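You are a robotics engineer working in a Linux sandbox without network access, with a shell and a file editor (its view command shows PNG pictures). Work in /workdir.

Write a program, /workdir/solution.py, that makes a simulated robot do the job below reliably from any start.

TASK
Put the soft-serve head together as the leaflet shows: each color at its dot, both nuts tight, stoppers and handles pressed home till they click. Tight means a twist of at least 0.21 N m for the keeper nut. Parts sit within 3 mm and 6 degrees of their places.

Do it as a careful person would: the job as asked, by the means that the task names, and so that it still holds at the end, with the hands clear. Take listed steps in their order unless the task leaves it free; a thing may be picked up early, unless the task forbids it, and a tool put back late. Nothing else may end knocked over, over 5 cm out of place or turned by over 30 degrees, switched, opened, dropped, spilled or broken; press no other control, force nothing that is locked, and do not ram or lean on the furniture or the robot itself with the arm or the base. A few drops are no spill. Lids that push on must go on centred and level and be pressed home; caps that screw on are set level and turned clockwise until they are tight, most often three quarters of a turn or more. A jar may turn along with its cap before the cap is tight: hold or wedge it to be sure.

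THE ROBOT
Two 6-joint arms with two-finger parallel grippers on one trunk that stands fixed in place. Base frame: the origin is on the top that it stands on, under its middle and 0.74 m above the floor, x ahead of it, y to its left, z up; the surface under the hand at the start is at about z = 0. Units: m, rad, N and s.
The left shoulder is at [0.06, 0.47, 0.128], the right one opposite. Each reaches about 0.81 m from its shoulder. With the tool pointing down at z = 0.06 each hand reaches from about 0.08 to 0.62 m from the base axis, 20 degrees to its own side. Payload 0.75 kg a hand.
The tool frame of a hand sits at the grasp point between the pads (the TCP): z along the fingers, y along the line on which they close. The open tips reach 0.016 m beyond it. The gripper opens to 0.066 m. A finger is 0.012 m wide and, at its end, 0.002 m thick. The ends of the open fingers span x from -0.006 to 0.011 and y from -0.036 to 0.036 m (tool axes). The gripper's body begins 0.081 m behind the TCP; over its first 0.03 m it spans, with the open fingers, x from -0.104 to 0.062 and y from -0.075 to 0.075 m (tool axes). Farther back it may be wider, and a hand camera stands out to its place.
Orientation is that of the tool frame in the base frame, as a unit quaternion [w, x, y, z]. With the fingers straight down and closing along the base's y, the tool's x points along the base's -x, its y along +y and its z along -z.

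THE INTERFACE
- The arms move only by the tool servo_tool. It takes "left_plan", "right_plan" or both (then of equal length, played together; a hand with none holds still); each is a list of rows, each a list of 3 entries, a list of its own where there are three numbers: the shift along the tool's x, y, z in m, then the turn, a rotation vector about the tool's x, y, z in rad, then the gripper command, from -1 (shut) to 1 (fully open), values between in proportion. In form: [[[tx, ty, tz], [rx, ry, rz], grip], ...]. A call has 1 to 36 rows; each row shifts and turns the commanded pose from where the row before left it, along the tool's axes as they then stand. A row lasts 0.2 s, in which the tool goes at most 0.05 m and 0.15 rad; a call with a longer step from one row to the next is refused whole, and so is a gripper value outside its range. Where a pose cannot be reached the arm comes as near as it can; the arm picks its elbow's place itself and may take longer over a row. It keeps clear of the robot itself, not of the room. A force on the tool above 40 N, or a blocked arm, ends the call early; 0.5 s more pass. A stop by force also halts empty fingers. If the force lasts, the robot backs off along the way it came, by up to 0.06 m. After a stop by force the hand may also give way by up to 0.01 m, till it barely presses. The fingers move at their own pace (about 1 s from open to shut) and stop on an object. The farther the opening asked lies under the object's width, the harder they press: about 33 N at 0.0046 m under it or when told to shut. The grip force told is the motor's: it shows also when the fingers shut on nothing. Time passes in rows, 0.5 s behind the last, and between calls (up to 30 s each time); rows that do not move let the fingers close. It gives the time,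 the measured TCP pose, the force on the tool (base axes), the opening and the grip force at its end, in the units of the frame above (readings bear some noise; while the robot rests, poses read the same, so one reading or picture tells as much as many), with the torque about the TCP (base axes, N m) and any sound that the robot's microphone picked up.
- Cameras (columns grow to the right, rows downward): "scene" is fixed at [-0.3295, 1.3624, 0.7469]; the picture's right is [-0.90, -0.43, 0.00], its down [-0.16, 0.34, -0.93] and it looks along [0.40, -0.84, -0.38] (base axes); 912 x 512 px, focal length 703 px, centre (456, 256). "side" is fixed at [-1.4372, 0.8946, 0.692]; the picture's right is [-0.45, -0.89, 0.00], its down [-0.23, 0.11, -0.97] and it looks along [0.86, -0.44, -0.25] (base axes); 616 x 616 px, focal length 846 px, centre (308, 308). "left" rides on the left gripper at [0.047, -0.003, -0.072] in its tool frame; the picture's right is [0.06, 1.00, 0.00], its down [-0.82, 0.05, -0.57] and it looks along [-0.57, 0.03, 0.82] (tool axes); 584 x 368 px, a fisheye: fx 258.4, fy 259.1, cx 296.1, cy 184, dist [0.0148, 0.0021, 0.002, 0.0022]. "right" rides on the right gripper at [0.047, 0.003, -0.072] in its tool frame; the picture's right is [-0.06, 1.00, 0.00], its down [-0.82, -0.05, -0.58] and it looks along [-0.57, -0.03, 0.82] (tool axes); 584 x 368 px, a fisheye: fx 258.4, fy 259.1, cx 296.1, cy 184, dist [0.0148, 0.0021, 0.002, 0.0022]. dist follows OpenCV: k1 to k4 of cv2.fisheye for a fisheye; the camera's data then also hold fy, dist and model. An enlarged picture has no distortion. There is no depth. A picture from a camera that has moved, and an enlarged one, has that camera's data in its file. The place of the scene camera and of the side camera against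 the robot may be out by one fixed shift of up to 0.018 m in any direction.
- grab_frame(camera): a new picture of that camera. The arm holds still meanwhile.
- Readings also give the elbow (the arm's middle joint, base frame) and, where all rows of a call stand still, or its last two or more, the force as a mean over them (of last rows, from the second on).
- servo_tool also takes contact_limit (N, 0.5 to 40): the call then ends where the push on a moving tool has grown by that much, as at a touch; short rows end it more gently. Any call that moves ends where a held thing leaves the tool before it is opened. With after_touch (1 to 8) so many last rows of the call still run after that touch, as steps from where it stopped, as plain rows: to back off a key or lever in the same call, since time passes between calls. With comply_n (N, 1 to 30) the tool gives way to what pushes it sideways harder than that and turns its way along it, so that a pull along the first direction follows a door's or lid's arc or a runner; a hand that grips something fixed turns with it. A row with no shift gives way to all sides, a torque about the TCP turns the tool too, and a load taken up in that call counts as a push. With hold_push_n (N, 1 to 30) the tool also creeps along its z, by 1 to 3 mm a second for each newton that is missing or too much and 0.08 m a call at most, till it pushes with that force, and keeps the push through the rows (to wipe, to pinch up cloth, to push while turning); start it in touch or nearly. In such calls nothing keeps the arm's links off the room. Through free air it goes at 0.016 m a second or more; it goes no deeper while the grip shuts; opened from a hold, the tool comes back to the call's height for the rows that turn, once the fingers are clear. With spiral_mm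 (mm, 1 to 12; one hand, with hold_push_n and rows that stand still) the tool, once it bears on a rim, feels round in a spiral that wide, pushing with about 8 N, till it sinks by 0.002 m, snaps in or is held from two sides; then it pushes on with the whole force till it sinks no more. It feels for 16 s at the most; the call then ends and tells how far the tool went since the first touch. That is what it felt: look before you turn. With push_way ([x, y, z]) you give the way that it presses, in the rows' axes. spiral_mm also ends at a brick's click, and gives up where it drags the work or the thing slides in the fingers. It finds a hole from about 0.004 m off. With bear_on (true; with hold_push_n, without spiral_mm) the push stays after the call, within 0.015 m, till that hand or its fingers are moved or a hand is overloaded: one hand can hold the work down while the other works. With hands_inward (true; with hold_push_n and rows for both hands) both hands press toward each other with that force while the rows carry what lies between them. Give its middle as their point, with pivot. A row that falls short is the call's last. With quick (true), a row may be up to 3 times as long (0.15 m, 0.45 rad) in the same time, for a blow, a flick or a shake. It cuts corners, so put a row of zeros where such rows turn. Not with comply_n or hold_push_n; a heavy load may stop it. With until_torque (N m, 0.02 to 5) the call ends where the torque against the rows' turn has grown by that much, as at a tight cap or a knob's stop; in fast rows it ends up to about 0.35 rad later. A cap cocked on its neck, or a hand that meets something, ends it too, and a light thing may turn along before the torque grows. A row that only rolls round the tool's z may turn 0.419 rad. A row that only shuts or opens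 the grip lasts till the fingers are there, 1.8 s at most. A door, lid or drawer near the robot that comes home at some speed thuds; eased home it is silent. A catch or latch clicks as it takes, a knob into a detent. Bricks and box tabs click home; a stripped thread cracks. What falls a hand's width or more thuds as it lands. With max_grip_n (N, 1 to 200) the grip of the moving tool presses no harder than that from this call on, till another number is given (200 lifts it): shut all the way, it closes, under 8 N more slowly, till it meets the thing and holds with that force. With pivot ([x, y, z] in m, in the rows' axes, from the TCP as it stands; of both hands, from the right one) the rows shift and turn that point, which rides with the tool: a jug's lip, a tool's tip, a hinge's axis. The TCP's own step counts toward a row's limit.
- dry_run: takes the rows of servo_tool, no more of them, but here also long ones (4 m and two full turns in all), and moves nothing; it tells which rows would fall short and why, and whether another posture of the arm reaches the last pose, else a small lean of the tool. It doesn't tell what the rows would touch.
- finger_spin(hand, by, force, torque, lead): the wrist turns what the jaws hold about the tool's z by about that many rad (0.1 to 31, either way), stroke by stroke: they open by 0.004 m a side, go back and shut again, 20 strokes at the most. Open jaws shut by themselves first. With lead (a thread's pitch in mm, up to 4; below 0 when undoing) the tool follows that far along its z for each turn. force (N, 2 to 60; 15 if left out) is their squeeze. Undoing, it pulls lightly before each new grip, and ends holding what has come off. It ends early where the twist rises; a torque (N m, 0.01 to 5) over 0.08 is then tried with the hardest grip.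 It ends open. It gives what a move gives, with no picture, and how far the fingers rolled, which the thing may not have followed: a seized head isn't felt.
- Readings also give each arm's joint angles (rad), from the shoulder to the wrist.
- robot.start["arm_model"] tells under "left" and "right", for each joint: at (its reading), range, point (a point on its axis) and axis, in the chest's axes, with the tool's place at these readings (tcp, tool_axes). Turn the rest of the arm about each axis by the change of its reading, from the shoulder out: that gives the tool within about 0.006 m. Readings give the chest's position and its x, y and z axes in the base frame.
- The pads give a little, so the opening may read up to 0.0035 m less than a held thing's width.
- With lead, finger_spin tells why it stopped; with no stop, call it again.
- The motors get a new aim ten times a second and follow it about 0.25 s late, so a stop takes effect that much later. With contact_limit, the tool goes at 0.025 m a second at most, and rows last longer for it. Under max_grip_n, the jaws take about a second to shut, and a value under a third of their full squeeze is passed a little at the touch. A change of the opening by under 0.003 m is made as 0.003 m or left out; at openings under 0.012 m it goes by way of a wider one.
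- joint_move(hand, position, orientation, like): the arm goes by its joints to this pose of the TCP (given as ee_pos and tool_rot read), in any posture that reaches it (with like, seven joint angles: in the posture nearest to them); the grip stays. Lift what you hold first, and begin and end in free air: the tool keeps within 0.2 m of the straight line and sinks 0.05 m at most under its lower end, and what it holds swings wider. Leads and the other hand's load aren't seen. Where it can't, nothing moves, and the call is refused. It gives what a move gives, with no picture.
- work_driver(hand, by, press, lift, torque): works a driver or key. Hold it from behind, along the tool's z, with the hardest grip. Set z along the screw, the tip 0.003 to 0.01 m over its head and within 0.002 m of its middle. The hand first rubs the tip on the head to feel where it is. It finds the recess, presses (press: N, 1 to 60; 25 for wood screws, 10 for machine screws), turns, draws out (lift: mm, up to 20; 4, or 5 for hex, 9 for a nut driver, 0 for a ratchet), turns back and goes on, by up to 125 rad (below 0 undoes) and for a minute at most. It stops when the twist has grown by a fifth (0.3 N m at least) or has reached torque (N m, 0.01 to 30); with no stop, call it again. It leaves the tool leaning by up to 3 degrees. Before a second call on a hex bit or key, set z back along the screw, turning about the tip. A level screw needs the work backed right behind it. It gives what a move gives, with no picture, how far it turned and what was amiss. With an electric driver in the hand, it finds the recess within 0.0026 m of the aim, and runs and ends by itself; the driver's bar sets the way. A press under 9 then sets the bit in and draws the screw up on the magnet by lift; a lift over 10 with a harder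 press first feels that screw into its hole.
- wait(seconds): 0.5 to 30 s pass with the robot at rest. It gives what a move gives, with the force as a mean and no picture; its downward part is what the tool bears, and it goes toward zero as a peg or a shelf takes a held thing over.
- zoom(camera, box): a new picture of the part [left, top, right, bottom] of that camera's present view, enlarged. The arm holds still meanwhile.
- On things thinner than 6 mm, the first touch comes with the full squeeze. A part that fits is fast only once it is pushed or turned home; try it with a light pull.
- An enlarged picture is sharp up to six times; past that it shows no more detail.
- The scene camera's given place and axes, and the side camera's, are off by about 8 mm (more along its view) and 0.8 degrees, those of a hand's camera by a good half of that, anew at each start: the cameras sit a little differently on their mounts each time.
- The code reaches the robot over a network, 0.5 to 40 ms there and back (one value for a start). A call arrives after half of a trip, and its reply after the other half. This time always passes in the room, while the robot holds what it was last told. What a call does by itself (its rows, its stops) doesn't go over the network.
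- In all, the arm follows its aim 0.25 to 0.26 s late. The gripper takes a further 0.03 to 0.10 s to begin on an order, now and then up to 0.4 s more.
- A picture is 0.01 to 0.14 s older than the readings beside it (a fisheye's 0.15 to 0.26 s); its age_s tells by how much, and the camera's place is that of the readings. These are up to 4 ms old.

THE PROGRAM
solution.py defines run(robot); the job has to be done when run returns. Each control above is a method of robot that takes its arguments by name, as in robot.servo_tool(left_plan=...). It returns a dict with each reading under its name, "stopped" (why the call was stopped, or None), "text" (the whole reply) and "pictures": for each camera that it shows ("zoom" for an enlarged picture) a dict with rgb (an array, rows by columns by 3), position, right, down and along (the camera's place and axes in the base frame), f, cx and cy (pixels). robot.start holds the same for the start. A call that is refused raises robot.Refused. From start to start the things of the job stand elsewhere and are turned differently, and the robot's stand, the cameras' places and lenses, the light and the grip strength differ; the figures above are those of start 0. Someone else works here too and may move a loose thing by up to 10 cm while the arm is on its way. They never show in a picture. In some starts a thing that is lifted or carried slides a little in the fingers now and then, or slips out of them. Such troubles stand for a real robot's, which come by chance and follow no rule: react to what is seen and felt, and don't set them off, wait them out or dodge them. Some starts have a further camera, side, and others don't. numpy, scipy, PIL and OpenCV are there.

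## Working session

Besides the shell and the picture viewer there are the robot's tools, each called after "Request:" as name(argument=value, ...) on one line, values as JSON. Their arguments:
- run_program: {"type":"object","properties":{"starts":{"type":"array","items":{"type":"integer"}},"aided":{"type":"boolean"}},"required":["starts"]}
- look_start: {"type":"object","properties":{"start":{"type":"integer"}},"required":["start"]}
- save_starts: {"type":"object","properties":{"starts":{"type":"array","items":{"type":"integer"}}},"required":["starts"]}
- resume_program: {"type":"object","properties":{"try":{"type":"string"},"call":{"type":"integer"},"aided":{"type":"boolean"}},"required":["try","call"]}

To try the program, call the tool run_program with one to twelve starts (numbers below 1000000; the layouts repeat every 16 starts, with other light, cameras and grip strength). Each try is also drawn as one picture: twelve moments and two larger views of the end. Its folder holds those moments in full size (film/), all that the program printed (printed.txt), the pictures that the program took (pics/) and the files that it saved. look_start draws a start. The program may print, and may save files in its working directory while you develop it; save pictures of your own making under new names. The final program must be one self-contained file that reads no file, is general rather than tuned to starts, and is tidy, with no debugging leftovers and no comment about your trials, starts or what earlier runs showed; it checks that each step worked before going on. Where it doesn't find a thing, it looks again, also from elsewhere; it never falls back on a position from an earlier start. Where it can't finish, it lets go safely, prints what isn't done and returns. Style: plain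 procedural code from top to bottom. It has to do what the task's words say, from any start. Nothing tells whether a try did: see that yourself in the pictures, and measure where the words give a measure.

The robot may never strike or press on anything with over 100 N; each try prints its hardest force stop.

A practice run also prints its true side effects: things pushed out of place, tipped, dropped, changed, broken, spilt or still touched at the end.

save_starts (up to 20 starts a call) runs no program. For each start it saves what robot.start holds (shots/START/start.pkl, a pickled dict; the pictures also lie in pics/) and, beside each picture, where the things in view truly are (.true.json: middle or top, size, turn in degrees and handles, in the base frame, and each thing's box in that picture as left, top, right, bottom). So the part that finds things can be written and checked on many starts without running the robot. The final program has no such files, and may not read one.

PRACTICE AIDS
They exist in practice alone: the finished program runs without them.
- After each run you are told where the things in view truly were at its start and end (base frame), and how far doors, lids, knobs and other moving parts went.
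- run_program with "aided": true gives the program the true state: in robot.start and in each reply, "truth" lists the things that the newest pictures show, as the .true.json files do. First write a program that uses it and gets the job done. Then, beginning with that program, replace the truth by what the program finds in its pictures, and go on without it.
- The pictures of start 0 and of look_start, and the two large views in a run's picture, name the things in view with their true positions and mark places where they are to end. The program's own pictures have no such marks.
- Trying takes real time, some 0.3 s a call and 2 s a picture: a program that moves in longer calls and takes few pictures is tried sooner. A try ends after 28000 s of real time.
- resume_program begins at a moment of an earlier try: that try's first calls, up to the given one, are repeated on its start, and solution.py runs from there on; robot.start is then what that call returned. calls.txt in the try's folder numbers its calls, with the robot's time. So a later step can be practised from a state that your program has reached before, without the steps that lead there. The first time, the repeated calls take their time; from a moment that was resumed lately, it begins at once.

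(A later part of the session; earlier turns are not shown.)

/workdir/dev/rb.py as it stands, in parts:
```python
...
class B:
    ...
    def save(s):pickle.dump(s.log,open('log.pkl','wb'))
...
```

Request:
run_program(starts=[102,103,104,105,106,107,108,109,110,124,127,130], aided=false)

```text
start 102: the program ran to its end; ended at 1307 s after 753 calls; force stops 0; side effects: none; picture: runs/029_start102/film.png
truly, at the start (base frame, m): chocolate draw valve middle [0.353, 0.301, 0.072], turned -90.0 degrees; return spring middle [0.405, 0.203, 0.015], turned 152.0 degrees; twist draw valve middle [0.352, 0.413, 0.072], turned -90.0 degrees; return spring middle [0.247, 0.244, 0.011], turned -175.0 degrees; vanilla draw valve middle [0.352, 0.357, 0.072], turned -90.0 degrees; return spring middle [0.234, -0.029, 0.017], turned -83.0 degrees; keeper bar middle [0.145, -0.005, 0.018], turned -118.0 degrees; chocolate draw handle middle [0.363, -0.185, 0.042], turned -90.0 degrees; twist draw handle middle [0.362, -0.245, 0.042], turned -90.0 degrees; vanilla draw handle middle [0.363, -0.125, 0.042], turned -90.0 degrees; prime stopper middle [0.184, -0.22, 0.009], turned 155.0 degrees; keeper nut middle [0.053, -0.171, 0.01], turned -100.0 degrees; prime stopper middle [0.119, -0.178, 0.009], turned 148.0 degrees; keeper nut middle [0.407, -0.355, 0.01], turned 158.0 degrees; valve board middle [0.31, 0.357, 0.014], turned -90.0 degrees; handle board middle [0.321, -0.185, 0.015], turned -90.0 degrees
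truly, at the end (base frame, m): chocolate draw valve middle [0.28, 0.098, 0.114], turned -112.0 degrees; return spring middle [0.28, 0.051, 0.127], turned 95.0 degrees; twist draw valve middle [0.28, 0.051, 0.114], turned -139.0 degrees; return spring middle [0.28, 0.098, 0.127], turned 57.0 degrees; vanilla draw valve middle [0.28, 0.002, 0.114], turned -143.0 degrees; return spring middle [0.281, 0.003, 0.127], turned 11.0 degrees; keeper bar middle [0.279, 0.051, 0.146], turned -90.0 degrees; chocolate draw handle middle [0.28, 0.098, 0.198], turned 170.0 degrees; twist draw handle middle [0.28, 0.051, 0.198], turned 159.0 degrees; vanilla draw handle middle [0.28, 0.002, 0.198], turned -61.0 degrees; prime stopper middle [0.328, -0.012, 0.1], turned -39.0 degrees; keeper nut middle [0.28, 0.148, 0.16], turned -57.0 degrees; prime stopper middle [0.328, 0.112, 0.1], turned -155.0 degrees; keeper nut middle [0.28, -0.048, 0.16], turned -177.0 degrees; valve board middle [0.31, 0.357, 0.014], turned -90.0 degrees
Setback with the red stopper: the part is no longer where it was
The head is assembled.

start 103: the program ran to its end; ended at 1304 s after 781 calls; force stops 0; side effects: none; picture: runs/029_start103/film.png
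truly, at the start (base frame, m): chocolate draw valve middle [0.309, 0.229, 0.072], turned -89.0 degrees; return spring middle [0.391, 0.188, 0.015], turned 26.0 degrees; twist draw valve middle [0.307, 0.341, 0.072], turned -89.0 degrees; return spring middle [0.188, 0.256, 0.023], turned 32.0 degrees; vanilla draw valve middle [0.308, 0.285, 0.072], turned -89.0 degrees; return spring middle [0.211, 0.122, 0.015], turned 140.0 degrees; keeper bar middle [0.185, -0.022, 0.018], turned -98.0 degrees; chocolate draw handle middle [0.472, -0.211, 0.012], turned -7.0 degrees; twist draw handle middle [0.327, -0.415, 0.016], turned 175.0 degrees; vanilla draw handle middle [0.4, -0.216, 0.019], turned -79.0 degrees; prime stopper middle [0.29, -0.152, 0.009], turned 30.0 degrees; keeper nut middle [0.3, -0.358, 0.018], turned 101.0 degrees; prime stopper middle [0.308, -0.266, 0.017], turned -134.0 degrees; keeper nut middle [0.244, -0.388, 0.018], turned 117.0 degrees; bar rest middle [0.185, -0.022, 0.007], turned -98.0 degrees; valve board middle [0.266, 0.284, 0.014], turned -89.0 degrees
truly, at the end (base frame, m): chocolate draw valve middle [0.33, 0.048, 0.114], turned -111.0 degrees; return spring middle [0.331, 0.0, 0.127], turned 30.0 degrees; twist draw valve middle [0.33, 0.0, 0.114], turned -129.0 degrees; return spring middle [0.331, 0.048, 0.127], turned 66.0 degrees; vanilla draw valve middle [0.33, -0.048, 0.114], turned -86.0 degrees; return spring middle [0.331, -0.048, 0.127], turned 150.0 degrees; keeper bar middle [0.33, 0.001, 0.146], turned -90.0 degrees; chocolate draw handle middle [0.33, 0.048, 0.198], turned -164.0 degrees; twist draw handle middle [0.33, 0.0, 0.198], turned -135.0 degrees; vanilla draw handle middle [0.33, -0.048, 0.198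], turned -144.0 degrees; prime stopper middle [0.378, 0.062, 0.1], turned -54.0 degrees; keeper nut middle [0.33, 0.098, 0.16], turned 86.0 degrees; prime stopper middle [0.378, -0.062, 0.1], turned -28.0 degrees; keeper nut middle [0.33, -0.098, 0.16], turned 124.0 degrees; handle board middle [0.313, -0.299, 0.015], turned -90.0 degrees; valve board middle [0.266, 0.284, 0.014], turned -89.0 degrees
The head is assembled.

start 104: the program ran to its end; ended at 1379 s after 776 calls; force stops 0; side effects: none; picture: runs/029_start104/film.png
truly, at the start (base frame, m): chocolate draw valve middle [0.295, 0.193, 0.072], turned -120.0 degrees; return spring middle [0.342, 0.11, 0.015], turned -25.0 degrees; twist draw valve middle [0.351, 0.289, 0.072], turned -120.0 degrees; return spring middle [0.214, 0.031, 0.011], turned -97.0 degrees; vanilla draw valve middle [0.323, 0.241, 0.072], turned -120.0 degrees; return spring middle [0.067, -0.102, 0.015], turned 166.0 degrees; keeper bar middle [0.17, -0.07, 0.018], turned -86.0 degrees; chocolate draw handle middle [0.35, -0.37, 0.02], turned -4.0 degrees; twist draw handle middle [0.382, -0.432, 0.02], turned 126.0 degrees; vanilla draw handle middle [0.299, -0.197, 0.014], turned -40.0 degrees; prime stopper middle [0.09, -0.165, 0.009], turned -80.0 degrees; keeper nut middle [0.13, -0.277, 0.014], turned 91.0 degrees; prime stopper middle [0.177, -0.237, 0.009], turned 144.0 degrees; keeper nut middle [0.03, -0.257, 0.01], turned 96.0 degrees; bar rest middle [0.17, -0.07, 0.007], turned -86.0 degrees; valve board middle [0.287, 0.262, 0.014], turned -120.0 degrees
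truly, at the end (base frame, m): chocolate draw valve middle [0.28, -0.001, 0.114], turned -133.0 degrees; return spring middle [0.28, -0.05, 0.127], turned 38.0 degrees; twist draw valve middle [0.28, -0.05, 0.114], turned -161.0 degrees; return spring middle [0.279, -0.097, 0.127], turned -84.0 degrees; vanilla draw valve middle [0.28, -0.098, 0.114], turned -176.0 degrees; return spring middle [0.28, -0.001, 0.127], turned -167.0 degrees; keeper bar middle [0.279, -0.049, 0.146], turned -90.0 degrees; chocolate draw handle middle [0.28, -0.001, 0.198], turned -39.0 degrees; twist draw handle middle [0.28, -0.05, 0.198], turned -104.0 degrees; vanilla draw handle middle [0.28, -0.098, 0.198], turned -90.0 degrees; prime stopper middle [0.328, -0.112, 0.1], turned -17.0 degrees; keeper nut middle [0.28, 0.048, 0.16], turned 84.0 degrees; prime stopper middle [0.328, 0.012, 0.1], turned -26.0 degrees; keeper nut middle [0.28, -0.148, 0.16], turned 23.0 degrees; handle board middle [0.334, -0.347, 0.015], turned -79.0 degrees; valve board middle [0.286, 0.262, 0.014], turned -120.0 degrees
Setback with the red stopper: the part is no longer where it was
The head is assembled.

start 105: the program ran to its end; ended at 1349 s after 802 calls; force stops 0; side effects: none; picture: runs/029_start105/film.png
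truly, at the start (base frame, m): chocolate draw valve middle [0.35, 0.127, 0.072], turned -105.0 degrees; return spring middle [0.422, 0.345, 0.015], turned -59.0 degrees; twist draw valve middle [0.378, 0.236, 0.072], turned -105.0 degrees; return spring middle [0.286, 0.14, 0.023], turned 148.0 degrees; vanilla draw valve middle [0.364, 0.182, 0.072], turned -105.0 degrees; return spring middle [0.497, 0.264, 0.015], turned -153.0 degrees; keeper bar middle [0.194, -0.095, 0.018], turned -99.0 degrees; chocolate draw handle middle [0.339, -0.352, 0.02], turned 83.0 degrees; twist draw handle middle [0.43, -0.395, 0.02], turned 163.0 degrees; vanilla draw handle middle [0.446, -0.301, 0.019], turned -103.0 degrees; prime stopper middle [0.277, -0.184, 0.009], turned 100.0 degrees; keeper nut middle [0.274, -0.326, 0.018], turned 12.0 degrees; prime stopper middle [0.233, -0.269, 0.009], turned -14.0 degrees; keeper nut middle [0.124, -0.31, 0.01], turned 25.0 degrees; bar rest middle [0.194, -0.095, 0.007], turned -99.0 degrees; handle board middle [0.358, -0.328, 0.015], turned -90.0 degrees
truly, at the end (base frame, m): chocolate draw valve middle [0.33, -0.002, 0.114], turned -113.0 degrees; return spring middle [0.331, -0.002, 0.127], turned -15.0 degrees; twist draw valve middle [0.33, -0.05, 0.114], turned -102.0 degrees; return spring middle [0.33, -0.097, 0.127], turned 128.0 degrees; vanilla draw valve middle [0.33, -0.098, 0.114], turned -15.0 degrees; return spring middle [0.329, -0.051, 0.127], turned -42.0 degrees; keeper bar middle [0.329, -0.051, 0.146], turned -90.0 degrees; chocolate draw handle middle [0.33, -0.002, 0.198], turned -75.0 degrees; twist draw handle middle [0.33, -0.05, 0.198], turned -85.0 degrees; vanilla draw handle middle [0.33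, -0.098, 0.198], turned -163.0 degrees; prime stopper middle [0.378, 0.012, 0.1], turned -51.0 degrees; keeper nut middle [0.33, 0.048, 0.16], turned 81.0 degrees; prime stopper middle [0.378, -0.112, 0.1], turned -159.0 degrees; keeper nut middle [0.33, -0.148, 0.16], turned -95.0 degrees; handle board middle [0.358, -0.328, 0.015], turned -90.0 degrees
Setback with the coil spring: the part was not gripped
The head is assembled.

start 106: the program ran to its end; ended at 1522 s after 876 calls; force stops 0; side effects: none; picture: runs/029_start106/film.png
truly, at the start (base frame, m): chocolate draw valve middle [0.272, 0.187, 0.072], turned -96.0 degrees; return spring middle [0.233, 0.22, 0.023], turned -11.0 degrees; twist draw valve middle [0.283, 0.298, 0.072], turned -96.0 degrees; return spring middle [0.211, -0.061, 0.011], turned 80.0 degrees; vanilla draw valve middle [0.277, 0.243, 0.072], turned -96.0 degrees; return spring middle [0.39, 0.137, 0.015], turned 153.0 degrees; keeper bar middle [0.138, -0.047, 0.018], turned -96.0 degrees; chocolate draw handle middle [0.383, -0.33, 0.015], turned 151.0 degrees; twist draw handle middle [0.319, -0.425, 0.02], turned 23.0 degrees; vanilla draw handle middle [0.281, -0.25, 0.018], turned 170.0 degrees; prime stopper middle [0.167, -0.287, 0.009], turned -102.0 degrees; keeper nut middle [0.266, -0.371, 0.018], turned -106.0 degrees; prime stopper middle [0.232, -0.319, 0.017], turned 17.0 degrees; keeper nut middle [0.281, -0.496, 0.013], turned -64.0 degrees; handle board middle [0.282, -0.368, 0.015], turned -61.0 degrees; valve board middle [0.236, 0.247, 0.014], turned -96.0 degrees
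truly, at the end (base frame, m): chocolate draw valve middle [0.28, -0.002, 0.114], turned -108.0 degrees; return spring middle [0.279, -0.002, 0.127], turned -145.0 degrees; twist draw valve middle [0.28, -0.051, 0.114], turned -121.0 degrees; return spring middle [0.28, -0.098, 0.127], turned 5.0 degrees; vanilla draw valve middle [0.28, -0.099, 0.114], turned 9.0 degrees; return spring middle [0.28, -0.052, 0.127], turned 154.0 degrees; keeper bar middle [0.279, -0.051, 0.146], turned -90.0 degrees; chocolate draw handle middle [0.28, -0.002, 0.198], turned 175.0 degrees; twist draw handle middle [0.28, -0.051, 0.198], turned -108.0 degrees; vanilla draw handle middle [0.28, -0.099, 0.198], turned 135.0 degrees; prime stopper middle [0.328, 0.012, 0.1], turned 126.0 degrees; keeper nut middle [0.28, 0.048, 0.16], turned -143.0 degrees; prime stopper middle [0.328, -0.112, 0.1], turned -40.0 degrees; keeper nut middle [0.28, -0.148, 0.16], turned 15.0 degrees; handle board middle [0.282, -0.368, 0.015], turned -61.0 degrees; valve board middle [0.236, 0.247, 0.014], turned -96.0 degrees
The head is assembled.

start 107: the program ran to its end; ended at 1614 s after 919 calls; force stops 0; side effects: none; picture: runs/029_start107/film.png
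truly, at the start (base frame, m): chocolate draw valve middle [0.313, 0.234, 0.072], turned -83.0 degrees; return spring middle [0.267, 0.163, 0.011], turned -5.0 degrees; twist draw valve middle [0.3, 0.345, 0.072], turned -83.0 degrees; return spring middle [0.421, 0.047, 0.015], turned -164.0 degrees; vanilla draw valve middle [0.307, 0.29, 0.072], turned -83.0 degrees; return spring middle [0.162, 0.272, 0.011], turned -83.0 degrees; keeper bar middle [0.158, -0.015, 0.018], turned -90.0 degrees; chocolate draw handle middle [0.409, -0.161, 0.012], turned -29.0 degrees; twist draw handle middle [0.414, -0.36, 0.012], turned 144.0 degrees; vanilla draw handle middle [0.347, -0.149, 0.012], turned -50.0 degrees; prime stopper middle [0.266, -0.156, 0.009], turned -126.0 degrees; keeper nut middle [0.267, -0.34, 0.018], turned -147.0 degrees; prime stopper middle [0.221, -0.24, 0.017], turned -98.0 degrees; keeper nut middle [0.242, -0.398, 0.018], turned -71.0 degrees; handle board middle [0.258, -0.316, 0.015], turned -71.0 degrees; bar rest middle [0.158, -0.015, 0.007], turned -90.0 degrees
truly, at the end (base frame, m): chocolate draw valve middle [0.28, 0.048, 0.114], turned -104.0 degrees; return spring middle [0.281, 0.0, 0.127], turned -37.0 degrees; twist draw valve middle [0.28, 0.0, 0.114], turned -125.0 degrees; return spring middle [0.28, -0.047, 0.127], turned -44.0 degrees; vanilla draw valve middle [0.28, -0.048, 0.114], turned -120.0 degrees; return spring middle [0.279, 0.048, 0.127], turned 174.0 degrees; keeper bar middle [0.279, -0.001, 0.146], turned -90.0 degrees; chocolate draw handle middle [0.28, 0.048, 0.198], turned -105.0 degrees; twist draw handle middle [0.28, 0.0, 0.198], turned -41.0 degrees; vanilla draw handle middle [0.28, -0.048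, 0.198], turned 175.0 degrees; prime stopper middle [0.328, 0.062, 0.1], turned -131.0 degrees; keeper nut middle [0.28, 0.098, 0.16], turned 132.0 degrees; prime stopper middle [0.328, -0.062, 0.1], turned 37.0 degrees; keeper nut middle [0.28, -0.098, 0.16], turned -177.0 degrees; handle board middle [0.255, -0.318, 0.015], turned -71.0 degrees; valve board middle [0.265, 0.285, 0.014], turned -83.0 degrees
The head is assembled.

start 108: the program ran to its end; ended at 1453 s after 840 calls; force stops 0; side effects: none; picture: runs/029_start108/film.png
truly, at the start (base frame, m): chocolate draw valve middle [0.457, 0.112, 0.072], turned -88.0 degrees; return spring middle [0.362, 0.278, 0.011], turned -179.0 degrees; twist draw valve middle [0.453, 0.224, 0.072], turned -88.0 degrees; return spring middle [0.155, 0.039, 0.015], turned -78.0 degrees; vanilla draw valve middle [0.455, 0.168, 0.072], turned -88.0 degrees; return spring middle [0.241, 0.113, 0.015], turned -2.0 degrees; keeper bar middle [0.246, -0.038, 0.018], turned -98.0 degrees; chocolate draw handle middle [0.435, -0.388, 0.017], turned -51.0 degrees; twist draw handle middle [0.502, -0.51, 0.012], turned -71.0 degrees; vanilla draw handle middle [0.446, -0.263, 0.012], turned 62.0 degrees; prime stopper middle [0.247, -0.282, 0.012], turned 82.0 degrees; keeper nut middle [0.355, -0.375, 0.018], turned -16.0 degrees; prime stopper middle [0.279, -0.328, 0.017], turned 169.0 degrees; keeper nut middle [0.265, -0.449, 0.018], turned -107.0 degrees; handle board middle [0.343, -0.361, 0.015], turned -89.0 degrees; bar rest middle [0.246, -0.038, 0.007], turned -98.0 degrees
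truly, at the end (base frame, m): chocolate draw valve middle [0.33, -0.053, 0.114], turned -106.0 degrees; return spring middle [0.33, -0.054, 0.127], turned -71.0 degrees; twist draw valve middle [0.329, -0.1, 0.114], turned -19.0 degrees; return spring middle [0.329, -0.147, 0.127], turned -89.0 degrees; vanilla draw valve middle [0.329, -0.148, 0.114], turned -26.0 degrees; return spring middle [0.329, -0.1, 0.127], turned -44.0 degrees; keeper bar middle [0.33, -0.1, 0.146], turned -90.0 degrees; chocolate draw handle middle [0.33, -0.053, 0.198], turned -130.0 degrees; twist draw handle middle [0.329, -0.1, 0.198], turned 136.0 degrees; vanilla draw handle middle [0.329, -0.148, 0.198], turned 115.0 degrees; prime stopper middle [0.378, -0.038, 0.1], turned -34.0 degrees; keeper nut middle [0.33, -0.002, 0.16], turned 89.0 degrees; prime stopper middle [0.378, -0.162, 0.1], turned -57.0 degrees; keeper nut middle [0.33, -0.198, 0.16], turned -128.0 degrees; handle board middle [0.343, -0.361, 0.015], turned -89.0 degrees
Setback with the metal bar: the part was not gripped
The head is assembled.

start 109: the program ran to its end; ended at 1280 s after 787 calls; force stops 0; side effects: none; picture: runs/029_start109/film.png
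truly, at the start (base frame, m): chocolate draw valve middle [0.393, 0.299, 0.072], turned -84.0 degrees; return spring middle [0.328, 0.454, 0.011], turned -172.0 degrees; twist draw valve middle [0.382, 0.41, 0.072], turned -84.0 degrees; return spring middle [0.27, 0.174, 0.011], turned -100.0 degrees; vanilla draw valve middle [0.388, 0.355, 0.072], turned -84.0 degrees; return spring middle [0.176, 0.224, 0.015], turned -68.0 degrees; keeper bar middle [0.189, 0.063, 0.018], turned -73.0 degrees; chocolate draw handle middle [0.44, -0.22, 0.019], turned -117.0 degrees; twist draw handle middle [0.443, -0.363, 0.012], turned 156.0 degrees; vanilla draw handle middle [0.414, -0.119, 0.017], turned 150.0 degrees; prime stopper middle [0.284, -0.135, 0.017], turned 63.0 degrees; keeper nut middle [0.22, -0.127, 0.01], turned 71.0 degrees; prime stopper middle [0.312, -0.199, 0.029], turned -93.0 degrees; keeper nut middle [0.381, -0.262, 0.018], turned 9.0 degrees; bar rest middle [0.189, 0.063, 0.007], turned -73.0 degrees; handle board middle [0.352, -0.229, 0.015], turned -93.0 degrees
truly, at the end (base frame, m): chocolate draw valve middle [0.33, 0.098, 0.114], turned -109.0 degrees; return spring middle [0.331, 0.099, 0.127], turned 67.0 degrees; twist draw valve middle [0.33, 0.05, 0.114], turned -123.0 degrees; return spring middle [0.33, 0.001, 0.127], turned 139.0 degrees; vanilla draw valve middle [0.33, 0.002, 0.114], turned -126.0 degrees; return spring middle [0.331, 0.05, 0.127], turned -72.0 degrees; keeper bar middle [0.33, 0.05, 0.146], turned -91.0 degrees; chocolate draw handle middle [0.33, 0.098, 0.198], turned -163.0 degrees; twist draw handle middle [0.33, 0.05, 0.198], turned 30.0 degrees; vanilla draw handle middle [0.33, 0.002, 0.198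], turned -137.0 degrees; prime stopper middle [0.378, 0.112, 0.1], turned 45.0 degrees; keeper nut middle [0.33, 0.148, 0.16], turned 1.0 degrees; prime stopper middle [0.378, -0.012, 0.1], turned 138.0 degrees; keeper nut middle [0.33, -0.048, 0.16], turned -16.0 degrees; valve board middle [0.346, 0.35, 0.014], turned -84.0 degrees
The head is assembled.

start 110: the program ran to its end; ended at 1392 s after 818 calls; force stops 0; side effects: none; picture: runs/029_start110/film.png
truly, at the start (base frame, m): chocolate draw valve middle [0.38, 0.193, 0.072], turned -82.0 degrees; return spring middle [0.19, 0.31, 0.015], turned -152.0 degrees; twist draw valve middle [0.364, 0.304, 0.072], turned -82.0 degrees; return spring middle [0.096, 0.109, 0.015], turned -149.0 degrees; vanilla draw valve middle [0.372, 0.249, 0.072], turned -82.0 degrees; return spring middle [0.458, 0.191, 0.015], turned -122.0 degrees; keeper bar middle [0.202, -0.004, 0.018], turned -82.0 degrees; chocolate draw handle middle [0.409, -0.328, 0.02], turned 5.0 degrees; twist draw handle middle [0.365, -0.389, 0.019], turned -109.0 degrees; vanilla draw handle middle [0.322, -0.143, 0.013], turned -61.0 degrees; prime stopper middle [0.197, -0.168, 0.009], turned 120.0 degrees; keeper nut middle [0.31, -0.299, 0.018], turned -131.0 degrees; prime stopper middle [0.089, -0.136, 0.009], turned 11.0 degrees; keeper nut middle [0.155, -0.305, 0.01], turned -32.0 degrees; valve board middle [0.331, 0.243, 0.014], turned -82.0 degrees; bar rest middle [0.202, -0.004, 0.007], turned -82.0 degrees
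truly, at the end (base frame, m): chocolate draw valve middle [0.33, 0.048, 0.114], turned -101.0 degrees; return spring middle [0.331, 0.049, 0.127], turned -175.0 degrees; twist draw valve middle [0.33, 0.0, 0.114], turned -114.0 degrees; return spring middle [0.33, 0.0, 0.127], turned 145.0 degrees; vanilla draw valve middle [0.33, -0.048, 0.114], turned -134.0 degrees; return spring middle [0.329, -0.048, 0.127], turned 110.0 degrees; keeper bar middle [0.33, 0.001, 0.146], turned -90.0 degrees; chocolate draw handle middle [0.33, 0.048, 0.198], turned -132.0 degrees; twist draw handle middle [0.33, 0.0, 0.198], turned -155.0 degrees; vanilla draw handle middle [0.33, -0.048, 0.198], turned -174.0 degrees; prime stopper middle [0.378, 0.062, 0.1], turned -48.0 degrees; keeper nut middle [0.33, 0.098, 0.16], turned -44.0 degrees; prime stopper middle [0.378, -0.062, 0.1], turned -40.0 degrees; keeper nut middle [0.33, -0.098, 0.16], turned -57.0 degrees; handle board middle [0.372, -0.3, 0.015], turned -104.0 degrees
The head is assembled.

start 124: the program ran to its end; ended at 1651 s after 932 calls; force stops 0; side effects: none; picture: runs/029_start124/film.png
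truly, at the start (base frame, m): chocolate draw valve middle [0.457, 0.112, 0.072], turned -88.0 degrees; return spring middle [0.362, 0.278, 0.011], turned -179.0 degrees; twist draw valve middle [0.453, 0.224, 0.072], turned -88.0 degrees; return spring middle [0.155, 0.039, 0.015], turned -78.0 degrees; vanilla draw valve middle [0.455, 0.168, 0.072], turned -88.0 degrees; return spring middle [0.241, 0.113, 0.015], turned -1.0 degrees; keeper bar middle [0.246, -0.038, 0.018], turned -98.0 degrees; chocolate draw handle middle [0.435, -0.388, 0.017], turned -51.0 degrees; twist draw handle middle [0.502, -0.51, 0.012], turned -71.0 degrees; vanilla draw handle middle [0.446, -0.263, 0.012], turned 62.0 degrees; prime stopper middle [0.247, -0.282, 0.012], turned 83.0 degrees; keeper nut middle [0.355, -0.375, 0.018], turned -16.0 degrees; prime stopper middle [0.279, -0.328, 0.017], turned 169.0 degrees; keeper nut middle [0.265, -0.448, 0.018], turned -107.0 degrees; handle board middle [0.343, -0.361, 0.015], turned -89.0 degrees; bar rest middle [0.246, -0.038, 0.007], turned -98.0 degrees
truly, at the end (base frame, m): chocolate draw valve middle [0.33, -0.053, 0.114], turned -106.0 degrees; return spring middle [0.33, -0.053, 0.127], turned -72.0 degrees; twist draw valve middle [0.33, -0.1, 0.114], turned -54.0 degrees; return spring middle [0.331, -0.148, 0.127], turned -102.0 degrees; vanilla draw valve middle [0.33, -0.148, 0.114], turned 161.0 degrees; return spring middle [0.329, -0.1, 0.127], turned 15.0 degrees; keeper bar middle [0.33, -0.1, 0.146], turned -90.0 degrees; chocolate draw handle middle [0.33, -0.053, 0.198], turned -136.0 degrees; twist draw handle middle [0.33, -0.1, 0.198], turned 143.0 degrees; vanilla draw handle middle [0.33,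 -0.148, 0.198], turned 105.0 degrees; prime stopper middle [0.378, -0.038, 0.1], turned 102.0 degrees; keeper nut middle [0.33, -0.002, 0.16], turned 70.0 degrees; prime stopper middle [0.378, -0.162, 0.1], turned -89.0 degrees; keeper nut middle [0.33, -0.198, 0.16], turned -107.0 degrees; handle board middle [0.342, -0.362, 0.015], turned -89.0 degrees
Setback with the red stopper: the part is no longer where it was
Setback with the blue valve: stopped in row 9 (left hand): the held thing left the tool; the commanded pose is now the measured one
Setback with the blue valve: stopped in row 7 (left hand): the held thing left the tool; the commanded pose is now the measured one
Setback with the yellow handle: stopped in row 7 (right hand): the held thing left the tool; the commanded pose is now the measured one
The head is assembled.

start 127: the program ran to its end; ended at 1380 s after 811 calls; force stops 0; side effects: none; picture: runs/029_start127/film.png
truly, at the start (base frame, m): chocolate draw valve middle [0.346, 0.191, 0.072], turned -84.0 degrees; return spring middle [0.175, 0.112, 0.015], turned 141.0 degrees; twist draw valve middle [0.335, 0.303, 0.072], turned -84.0 degrees; return spring middle [0.182, 0.28, 0.011], turned -74.0 degrees; vanilla draw valve middle [0.341, 0.247, 0.072], turned -84.0 degrees; return spring middle [0.19, 0.406, 0.015], turned 57.0 degrees; keeper bar middle [0.233, 0.005, 0.018], turned -92.0 degrees; chocolate draw handle middle [0.563, -0.228, 0.012], turned -9.0 degrees; twist draw handle middle [0.406, -0.301, 0.042], turned -76.0 degrees; vanilla draw handle middle [0.487, -0.213, 0.012], turned -172.0 degrees; prime stopper middle [0.346, -0.174, 0.017], turned 77.0 degrees; keeper nut middle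 [0.4, -0.395, 0.01], turned 16.0 degrees; prime stopper middle [0.304, -0.236, 0.029], turned -76.0 degrees; keeper nut middle [0.362, -0.458, 0.01], turned -29.0 degrees; valve board middle [0.299, 0.243, 0.014], turned -84.0 degrees; bar rest middle [0.233, 0.005, 0.007], turned -92.0 degrees
truly, at the end (base frame, m): chocolate draw valve middle [0.33, 0.048, 0.114], turned -97.0 degrees; return spring middle [0.33, -0.047, 0.127], turned 161.0 degrees; twist draw valve middle [0.33, 0.0, 0.114], turned -112.0 degrees; return spring middle [0.33, 0.0, 0.127], turned -28.0 degrees; vanilla draw valve middle [0.33, -0.048, 0.114], turned -105.0 degrees; return spring middle [0.33, 0.049, 0.127], turned 112.0 degrees; keeper bar middle [0.33, 0.001, 0.146], turned -90.0 degrees; chocolate draw handle middle [0.33, 0.048, 0.198], turned -115.0 degrees; twist draw handle middle [0.33, 0.0, 0.198], turned -45.0 degrees; vanilla draw handle middle [0.33, -0.048, 0.198], turned 49.0 degrees; prime stopper middle [0.378, 0.062, 0.1], turned 38.0 degrees; keeper nut middle [0.33, 0.098, 0.16], turned 94.0 degrees; prime stopper middle [0.378, -0.062, 0.1], turned -158.0 degrees; keeper nut middle [0.33, -0.098, 0.16], turned 8.0 degrees; handle board middle [0.347, -0.256, 0.015], turned -76.0 degrees; valve board middle [0.299, 0.243, 0.014], turned -84.0 degrees
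Setback with the red stopper: the part is no longer where it was
The head is assembled.

start 130: the program ran to its end; ended at 1305 s after 795 calls; force stops 0; side effects: none; picture: runs/029_start130/film.png
truly, at the start (base frame, m): chocolate draw valve middle [0.359, 0.222, 0.072], turned -102.0 degrees; return spring middle [0.215, 0.447, 0.015], turned 1.0 degrees; twist draw valve middle [0.382, 0.332, 0.072], turned -102.0 degrees; return spring middle [0.153, 0.201, 0.015], turned -156.0 degrees; vanilla draw valve middle [0.371, 0.277, 0.072], turned -102.0 degrees; return spring middle [0.165, 0.247, 0.015], turned 3.0 degrees; keeper bar middle [0.175, 0.029, 0.018], turned -70.0 degrees; chocolate draw handle middle [0.332, -0.225, 0.042], turned -90.0 degrees; twist draw handle middle [0.239, -0.404, 0.012], turned -94.0 degrees; vanilla draw handle middle [0.291, -0.192, 0.02], turned -133.0 degrees; prime stopper middle [0.085, -0.091, 0.009], turned 43.0 degrees; keeper nut middle [0.115, -0.229, 0.01], turned -141.0 degrees; prime stopper middle [0.152, -0.132, 0.009], turned -118.0 degrees; keeper nut middle [0.342, -0.378, 0.01], turned 28.0 degrees; soft-serve head leaflet middle [0.516, -0.075, 0.133], turned -98.0 degrees; valve board middle [0.329, 0.286, 0.014], turned -102.0 degrees
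truly, at the end (base frame, m): chocolate draw valve middle [0.28, 0.098, 0.114], turned -117.0 degrees; return spring middle [0.28, 0.098, 0.127], turned 2.0 degrees; twist draw valve middle [0.28, 0.05, 0.114], turned -143.0 degrees; return spring middle [0.279, 0.002, 0.127], turned -66.0 degrees; vanilla draw valve middle [0.28, 0.002, 0.114], turned -147.0 degrees; return spring middle [0.28, 0.05, 0.127], turned 3.0 degrees; keeper bar middle [0.28, 0.049, 0.146], turned 90.0 degrees; chocolate draw handle middle [0.28, 0.098, 0.198], turned 161.0 degrees; twist draw handle middle [0.28, 0.05, 0.198], turned -67.0 degrees; vanilla draw handle middle [0.28, 0.002, 0.198], turned -74.0 degrees; prime stopper middle [0.328, -0.012, 0.1], turned -32.0 degrees; keeper nut middle [0.28, 0.148, 0.16], turned -129.0 degrees; prime stopper middle [0.328, 0.112, 0.1], turned -104.0 degrees; keeper nut middle [0.28, -0.048, 0.16], turned 49.0 degrees; valve board middle [0.329, 0.286, 0.014], turned -102.0 degrees
The head is assembled.
```

```bash
cd /workdir; cmp solution.py runs/029_start124/solution.py && cmp solution.py dev/final_v2.py && echo "solution.py is the file that ran"; grep -n -i "open(\|pickle\|truth\|debug\|trial\|TODO\|DEV\|print(" solution.py | cut -c1-140; cat runs/029_start*/printed.txt | cut -c1-90 | sort | uniq -c; python3 - <<'EOF'
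import glob
from PIL import Image
ims=[]
for s in (124,108,130):
    f=sorted(glob.glob(f'/workdir/runs/029_start{s}/pics/*_zoom.png'),key=lambda p:int(p.split('/')[-1].split('_')[0]))
    if f: ims.append(Image.open(f[-1]).convert('RGB').resize((420,420)))
e=Image.open(sorted(glob.glob('/workdir/runs/029_start124/film/*.png'))[-1]).convert('RGB'); w,h=e.size
ims.append(e.crop((int(w*.36),int(h*.3),int(w*.36)+int(h*.42),int(h*.72))).resize((420,420),Image.LANCZOS))
o=Image.new('RGB',(420*len(ims),420))
for k,i in enumerate(ims): o.paste(i,(420*k,0))
o.save('/workdir/view/final_check.png')
EOF
```

```text
solution.py is the file that ran
2005:            print(f'Setback with the {colour} {kind}: {setback}')
2036:        print('Stopped:', setback)
2039:    print('Not done: ' + ', '.join(left) if left else 'The head is assembled.')
      1 Setback with the blue valve: stopped in row 7 (left hand): the held thing left the tool; t
      1 Setback with the blue valve: stopped in row 9 (left hand): the held thing left the tool; t
      1 Setback with the coil spring: the part was not gripped
      1 Setback with the metal bar: the part was not gripped
      4 Setback with the red stopper: the part is no longer where it was
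      1 Setback with the yellow handle: stopped in row 7 (right hand): the held thing left the too
     12 The head is assembled.
```

View /workdir/view/final_check.png

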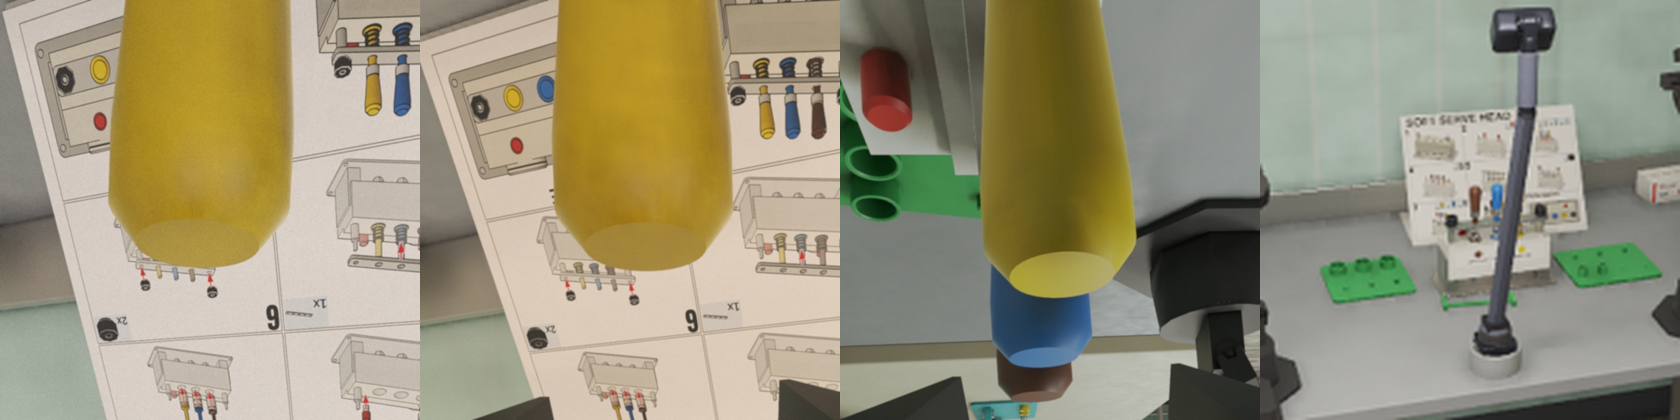

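```bash
cd /workdir && wc -l solution.py && python3 -m py_compile solution.py && echo compiles && for d in runs/029_start*; do cmp solution.py $d/solution.py && echo "same $d"; done; ls runs | tail -20; grep -nE "open\(|truth|imwrite|\.save\(|pickle|TODO|debug" solution.py | head
```

```text
2039 solution.py
compiles
same runs/029_start102
same runs/029_start103
same runs/029_start104
same runs/029_start105
same runs/029_start106
same runs/029_start107
same runs/029_start108
same runs/029_start109
same runs/029_start110
same runs/029_start124
same runs/029_start127
same runs/029_start130
026_start94
026_start95
026_start96
026_start97
026_start98
026_start99
027_start92
028_start92
029_start102
029_start103
029_start104
029_start105
029_start106
029_start107
029_start108
029_start109
029_start110
029_start124
029_start127
029_start130
```

```bash
cd /workdir && for d in runs/029_start*; do echo "== $d"; tail -n 6 $d/printed.txt; done
```

```text
== runs/029_start102
Setback with the red stopper: the part is no longer where it was
The head is assembled.
== runs/029_start103
The head is assembled.
== runs/029_start104
Setback with the red stopper: the part is no longer where it was
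The head is assembled.
== runs/029_start105
Setback with the coil spring: the part was not gripped
The head is assembled.
== runs/029_start106
The head is assembled.
== runs/029_start107
The head is assembled.
== runs/029_start108
Setback with the metal bar: the part was not gripped
The head is assembled.
== runs/029_start109
The head is assembled.
== runs/029_start110
The head is assembled.
== runs/029_start124
Setback with the red stopper: the part is no longer where it was
Setback with the blue valve: stopped in row 9 (left hand): the held thing left the tool; the commanded pose is now the measured one
Setback with the blue valve: stopped in row 7 (left hand): the held thing left the tool; the commanded pose is now the measured one
Setback with the yellow handle: stopped in row 7 (right hand): the held thing left the tool; the commanded pose is now the measured one
The head is assembled.
== runs/029_start127
Setback with the red stopper: the part is no longer where it was
The head is assembled.
== runs/029_start130
The head is assembled.
```

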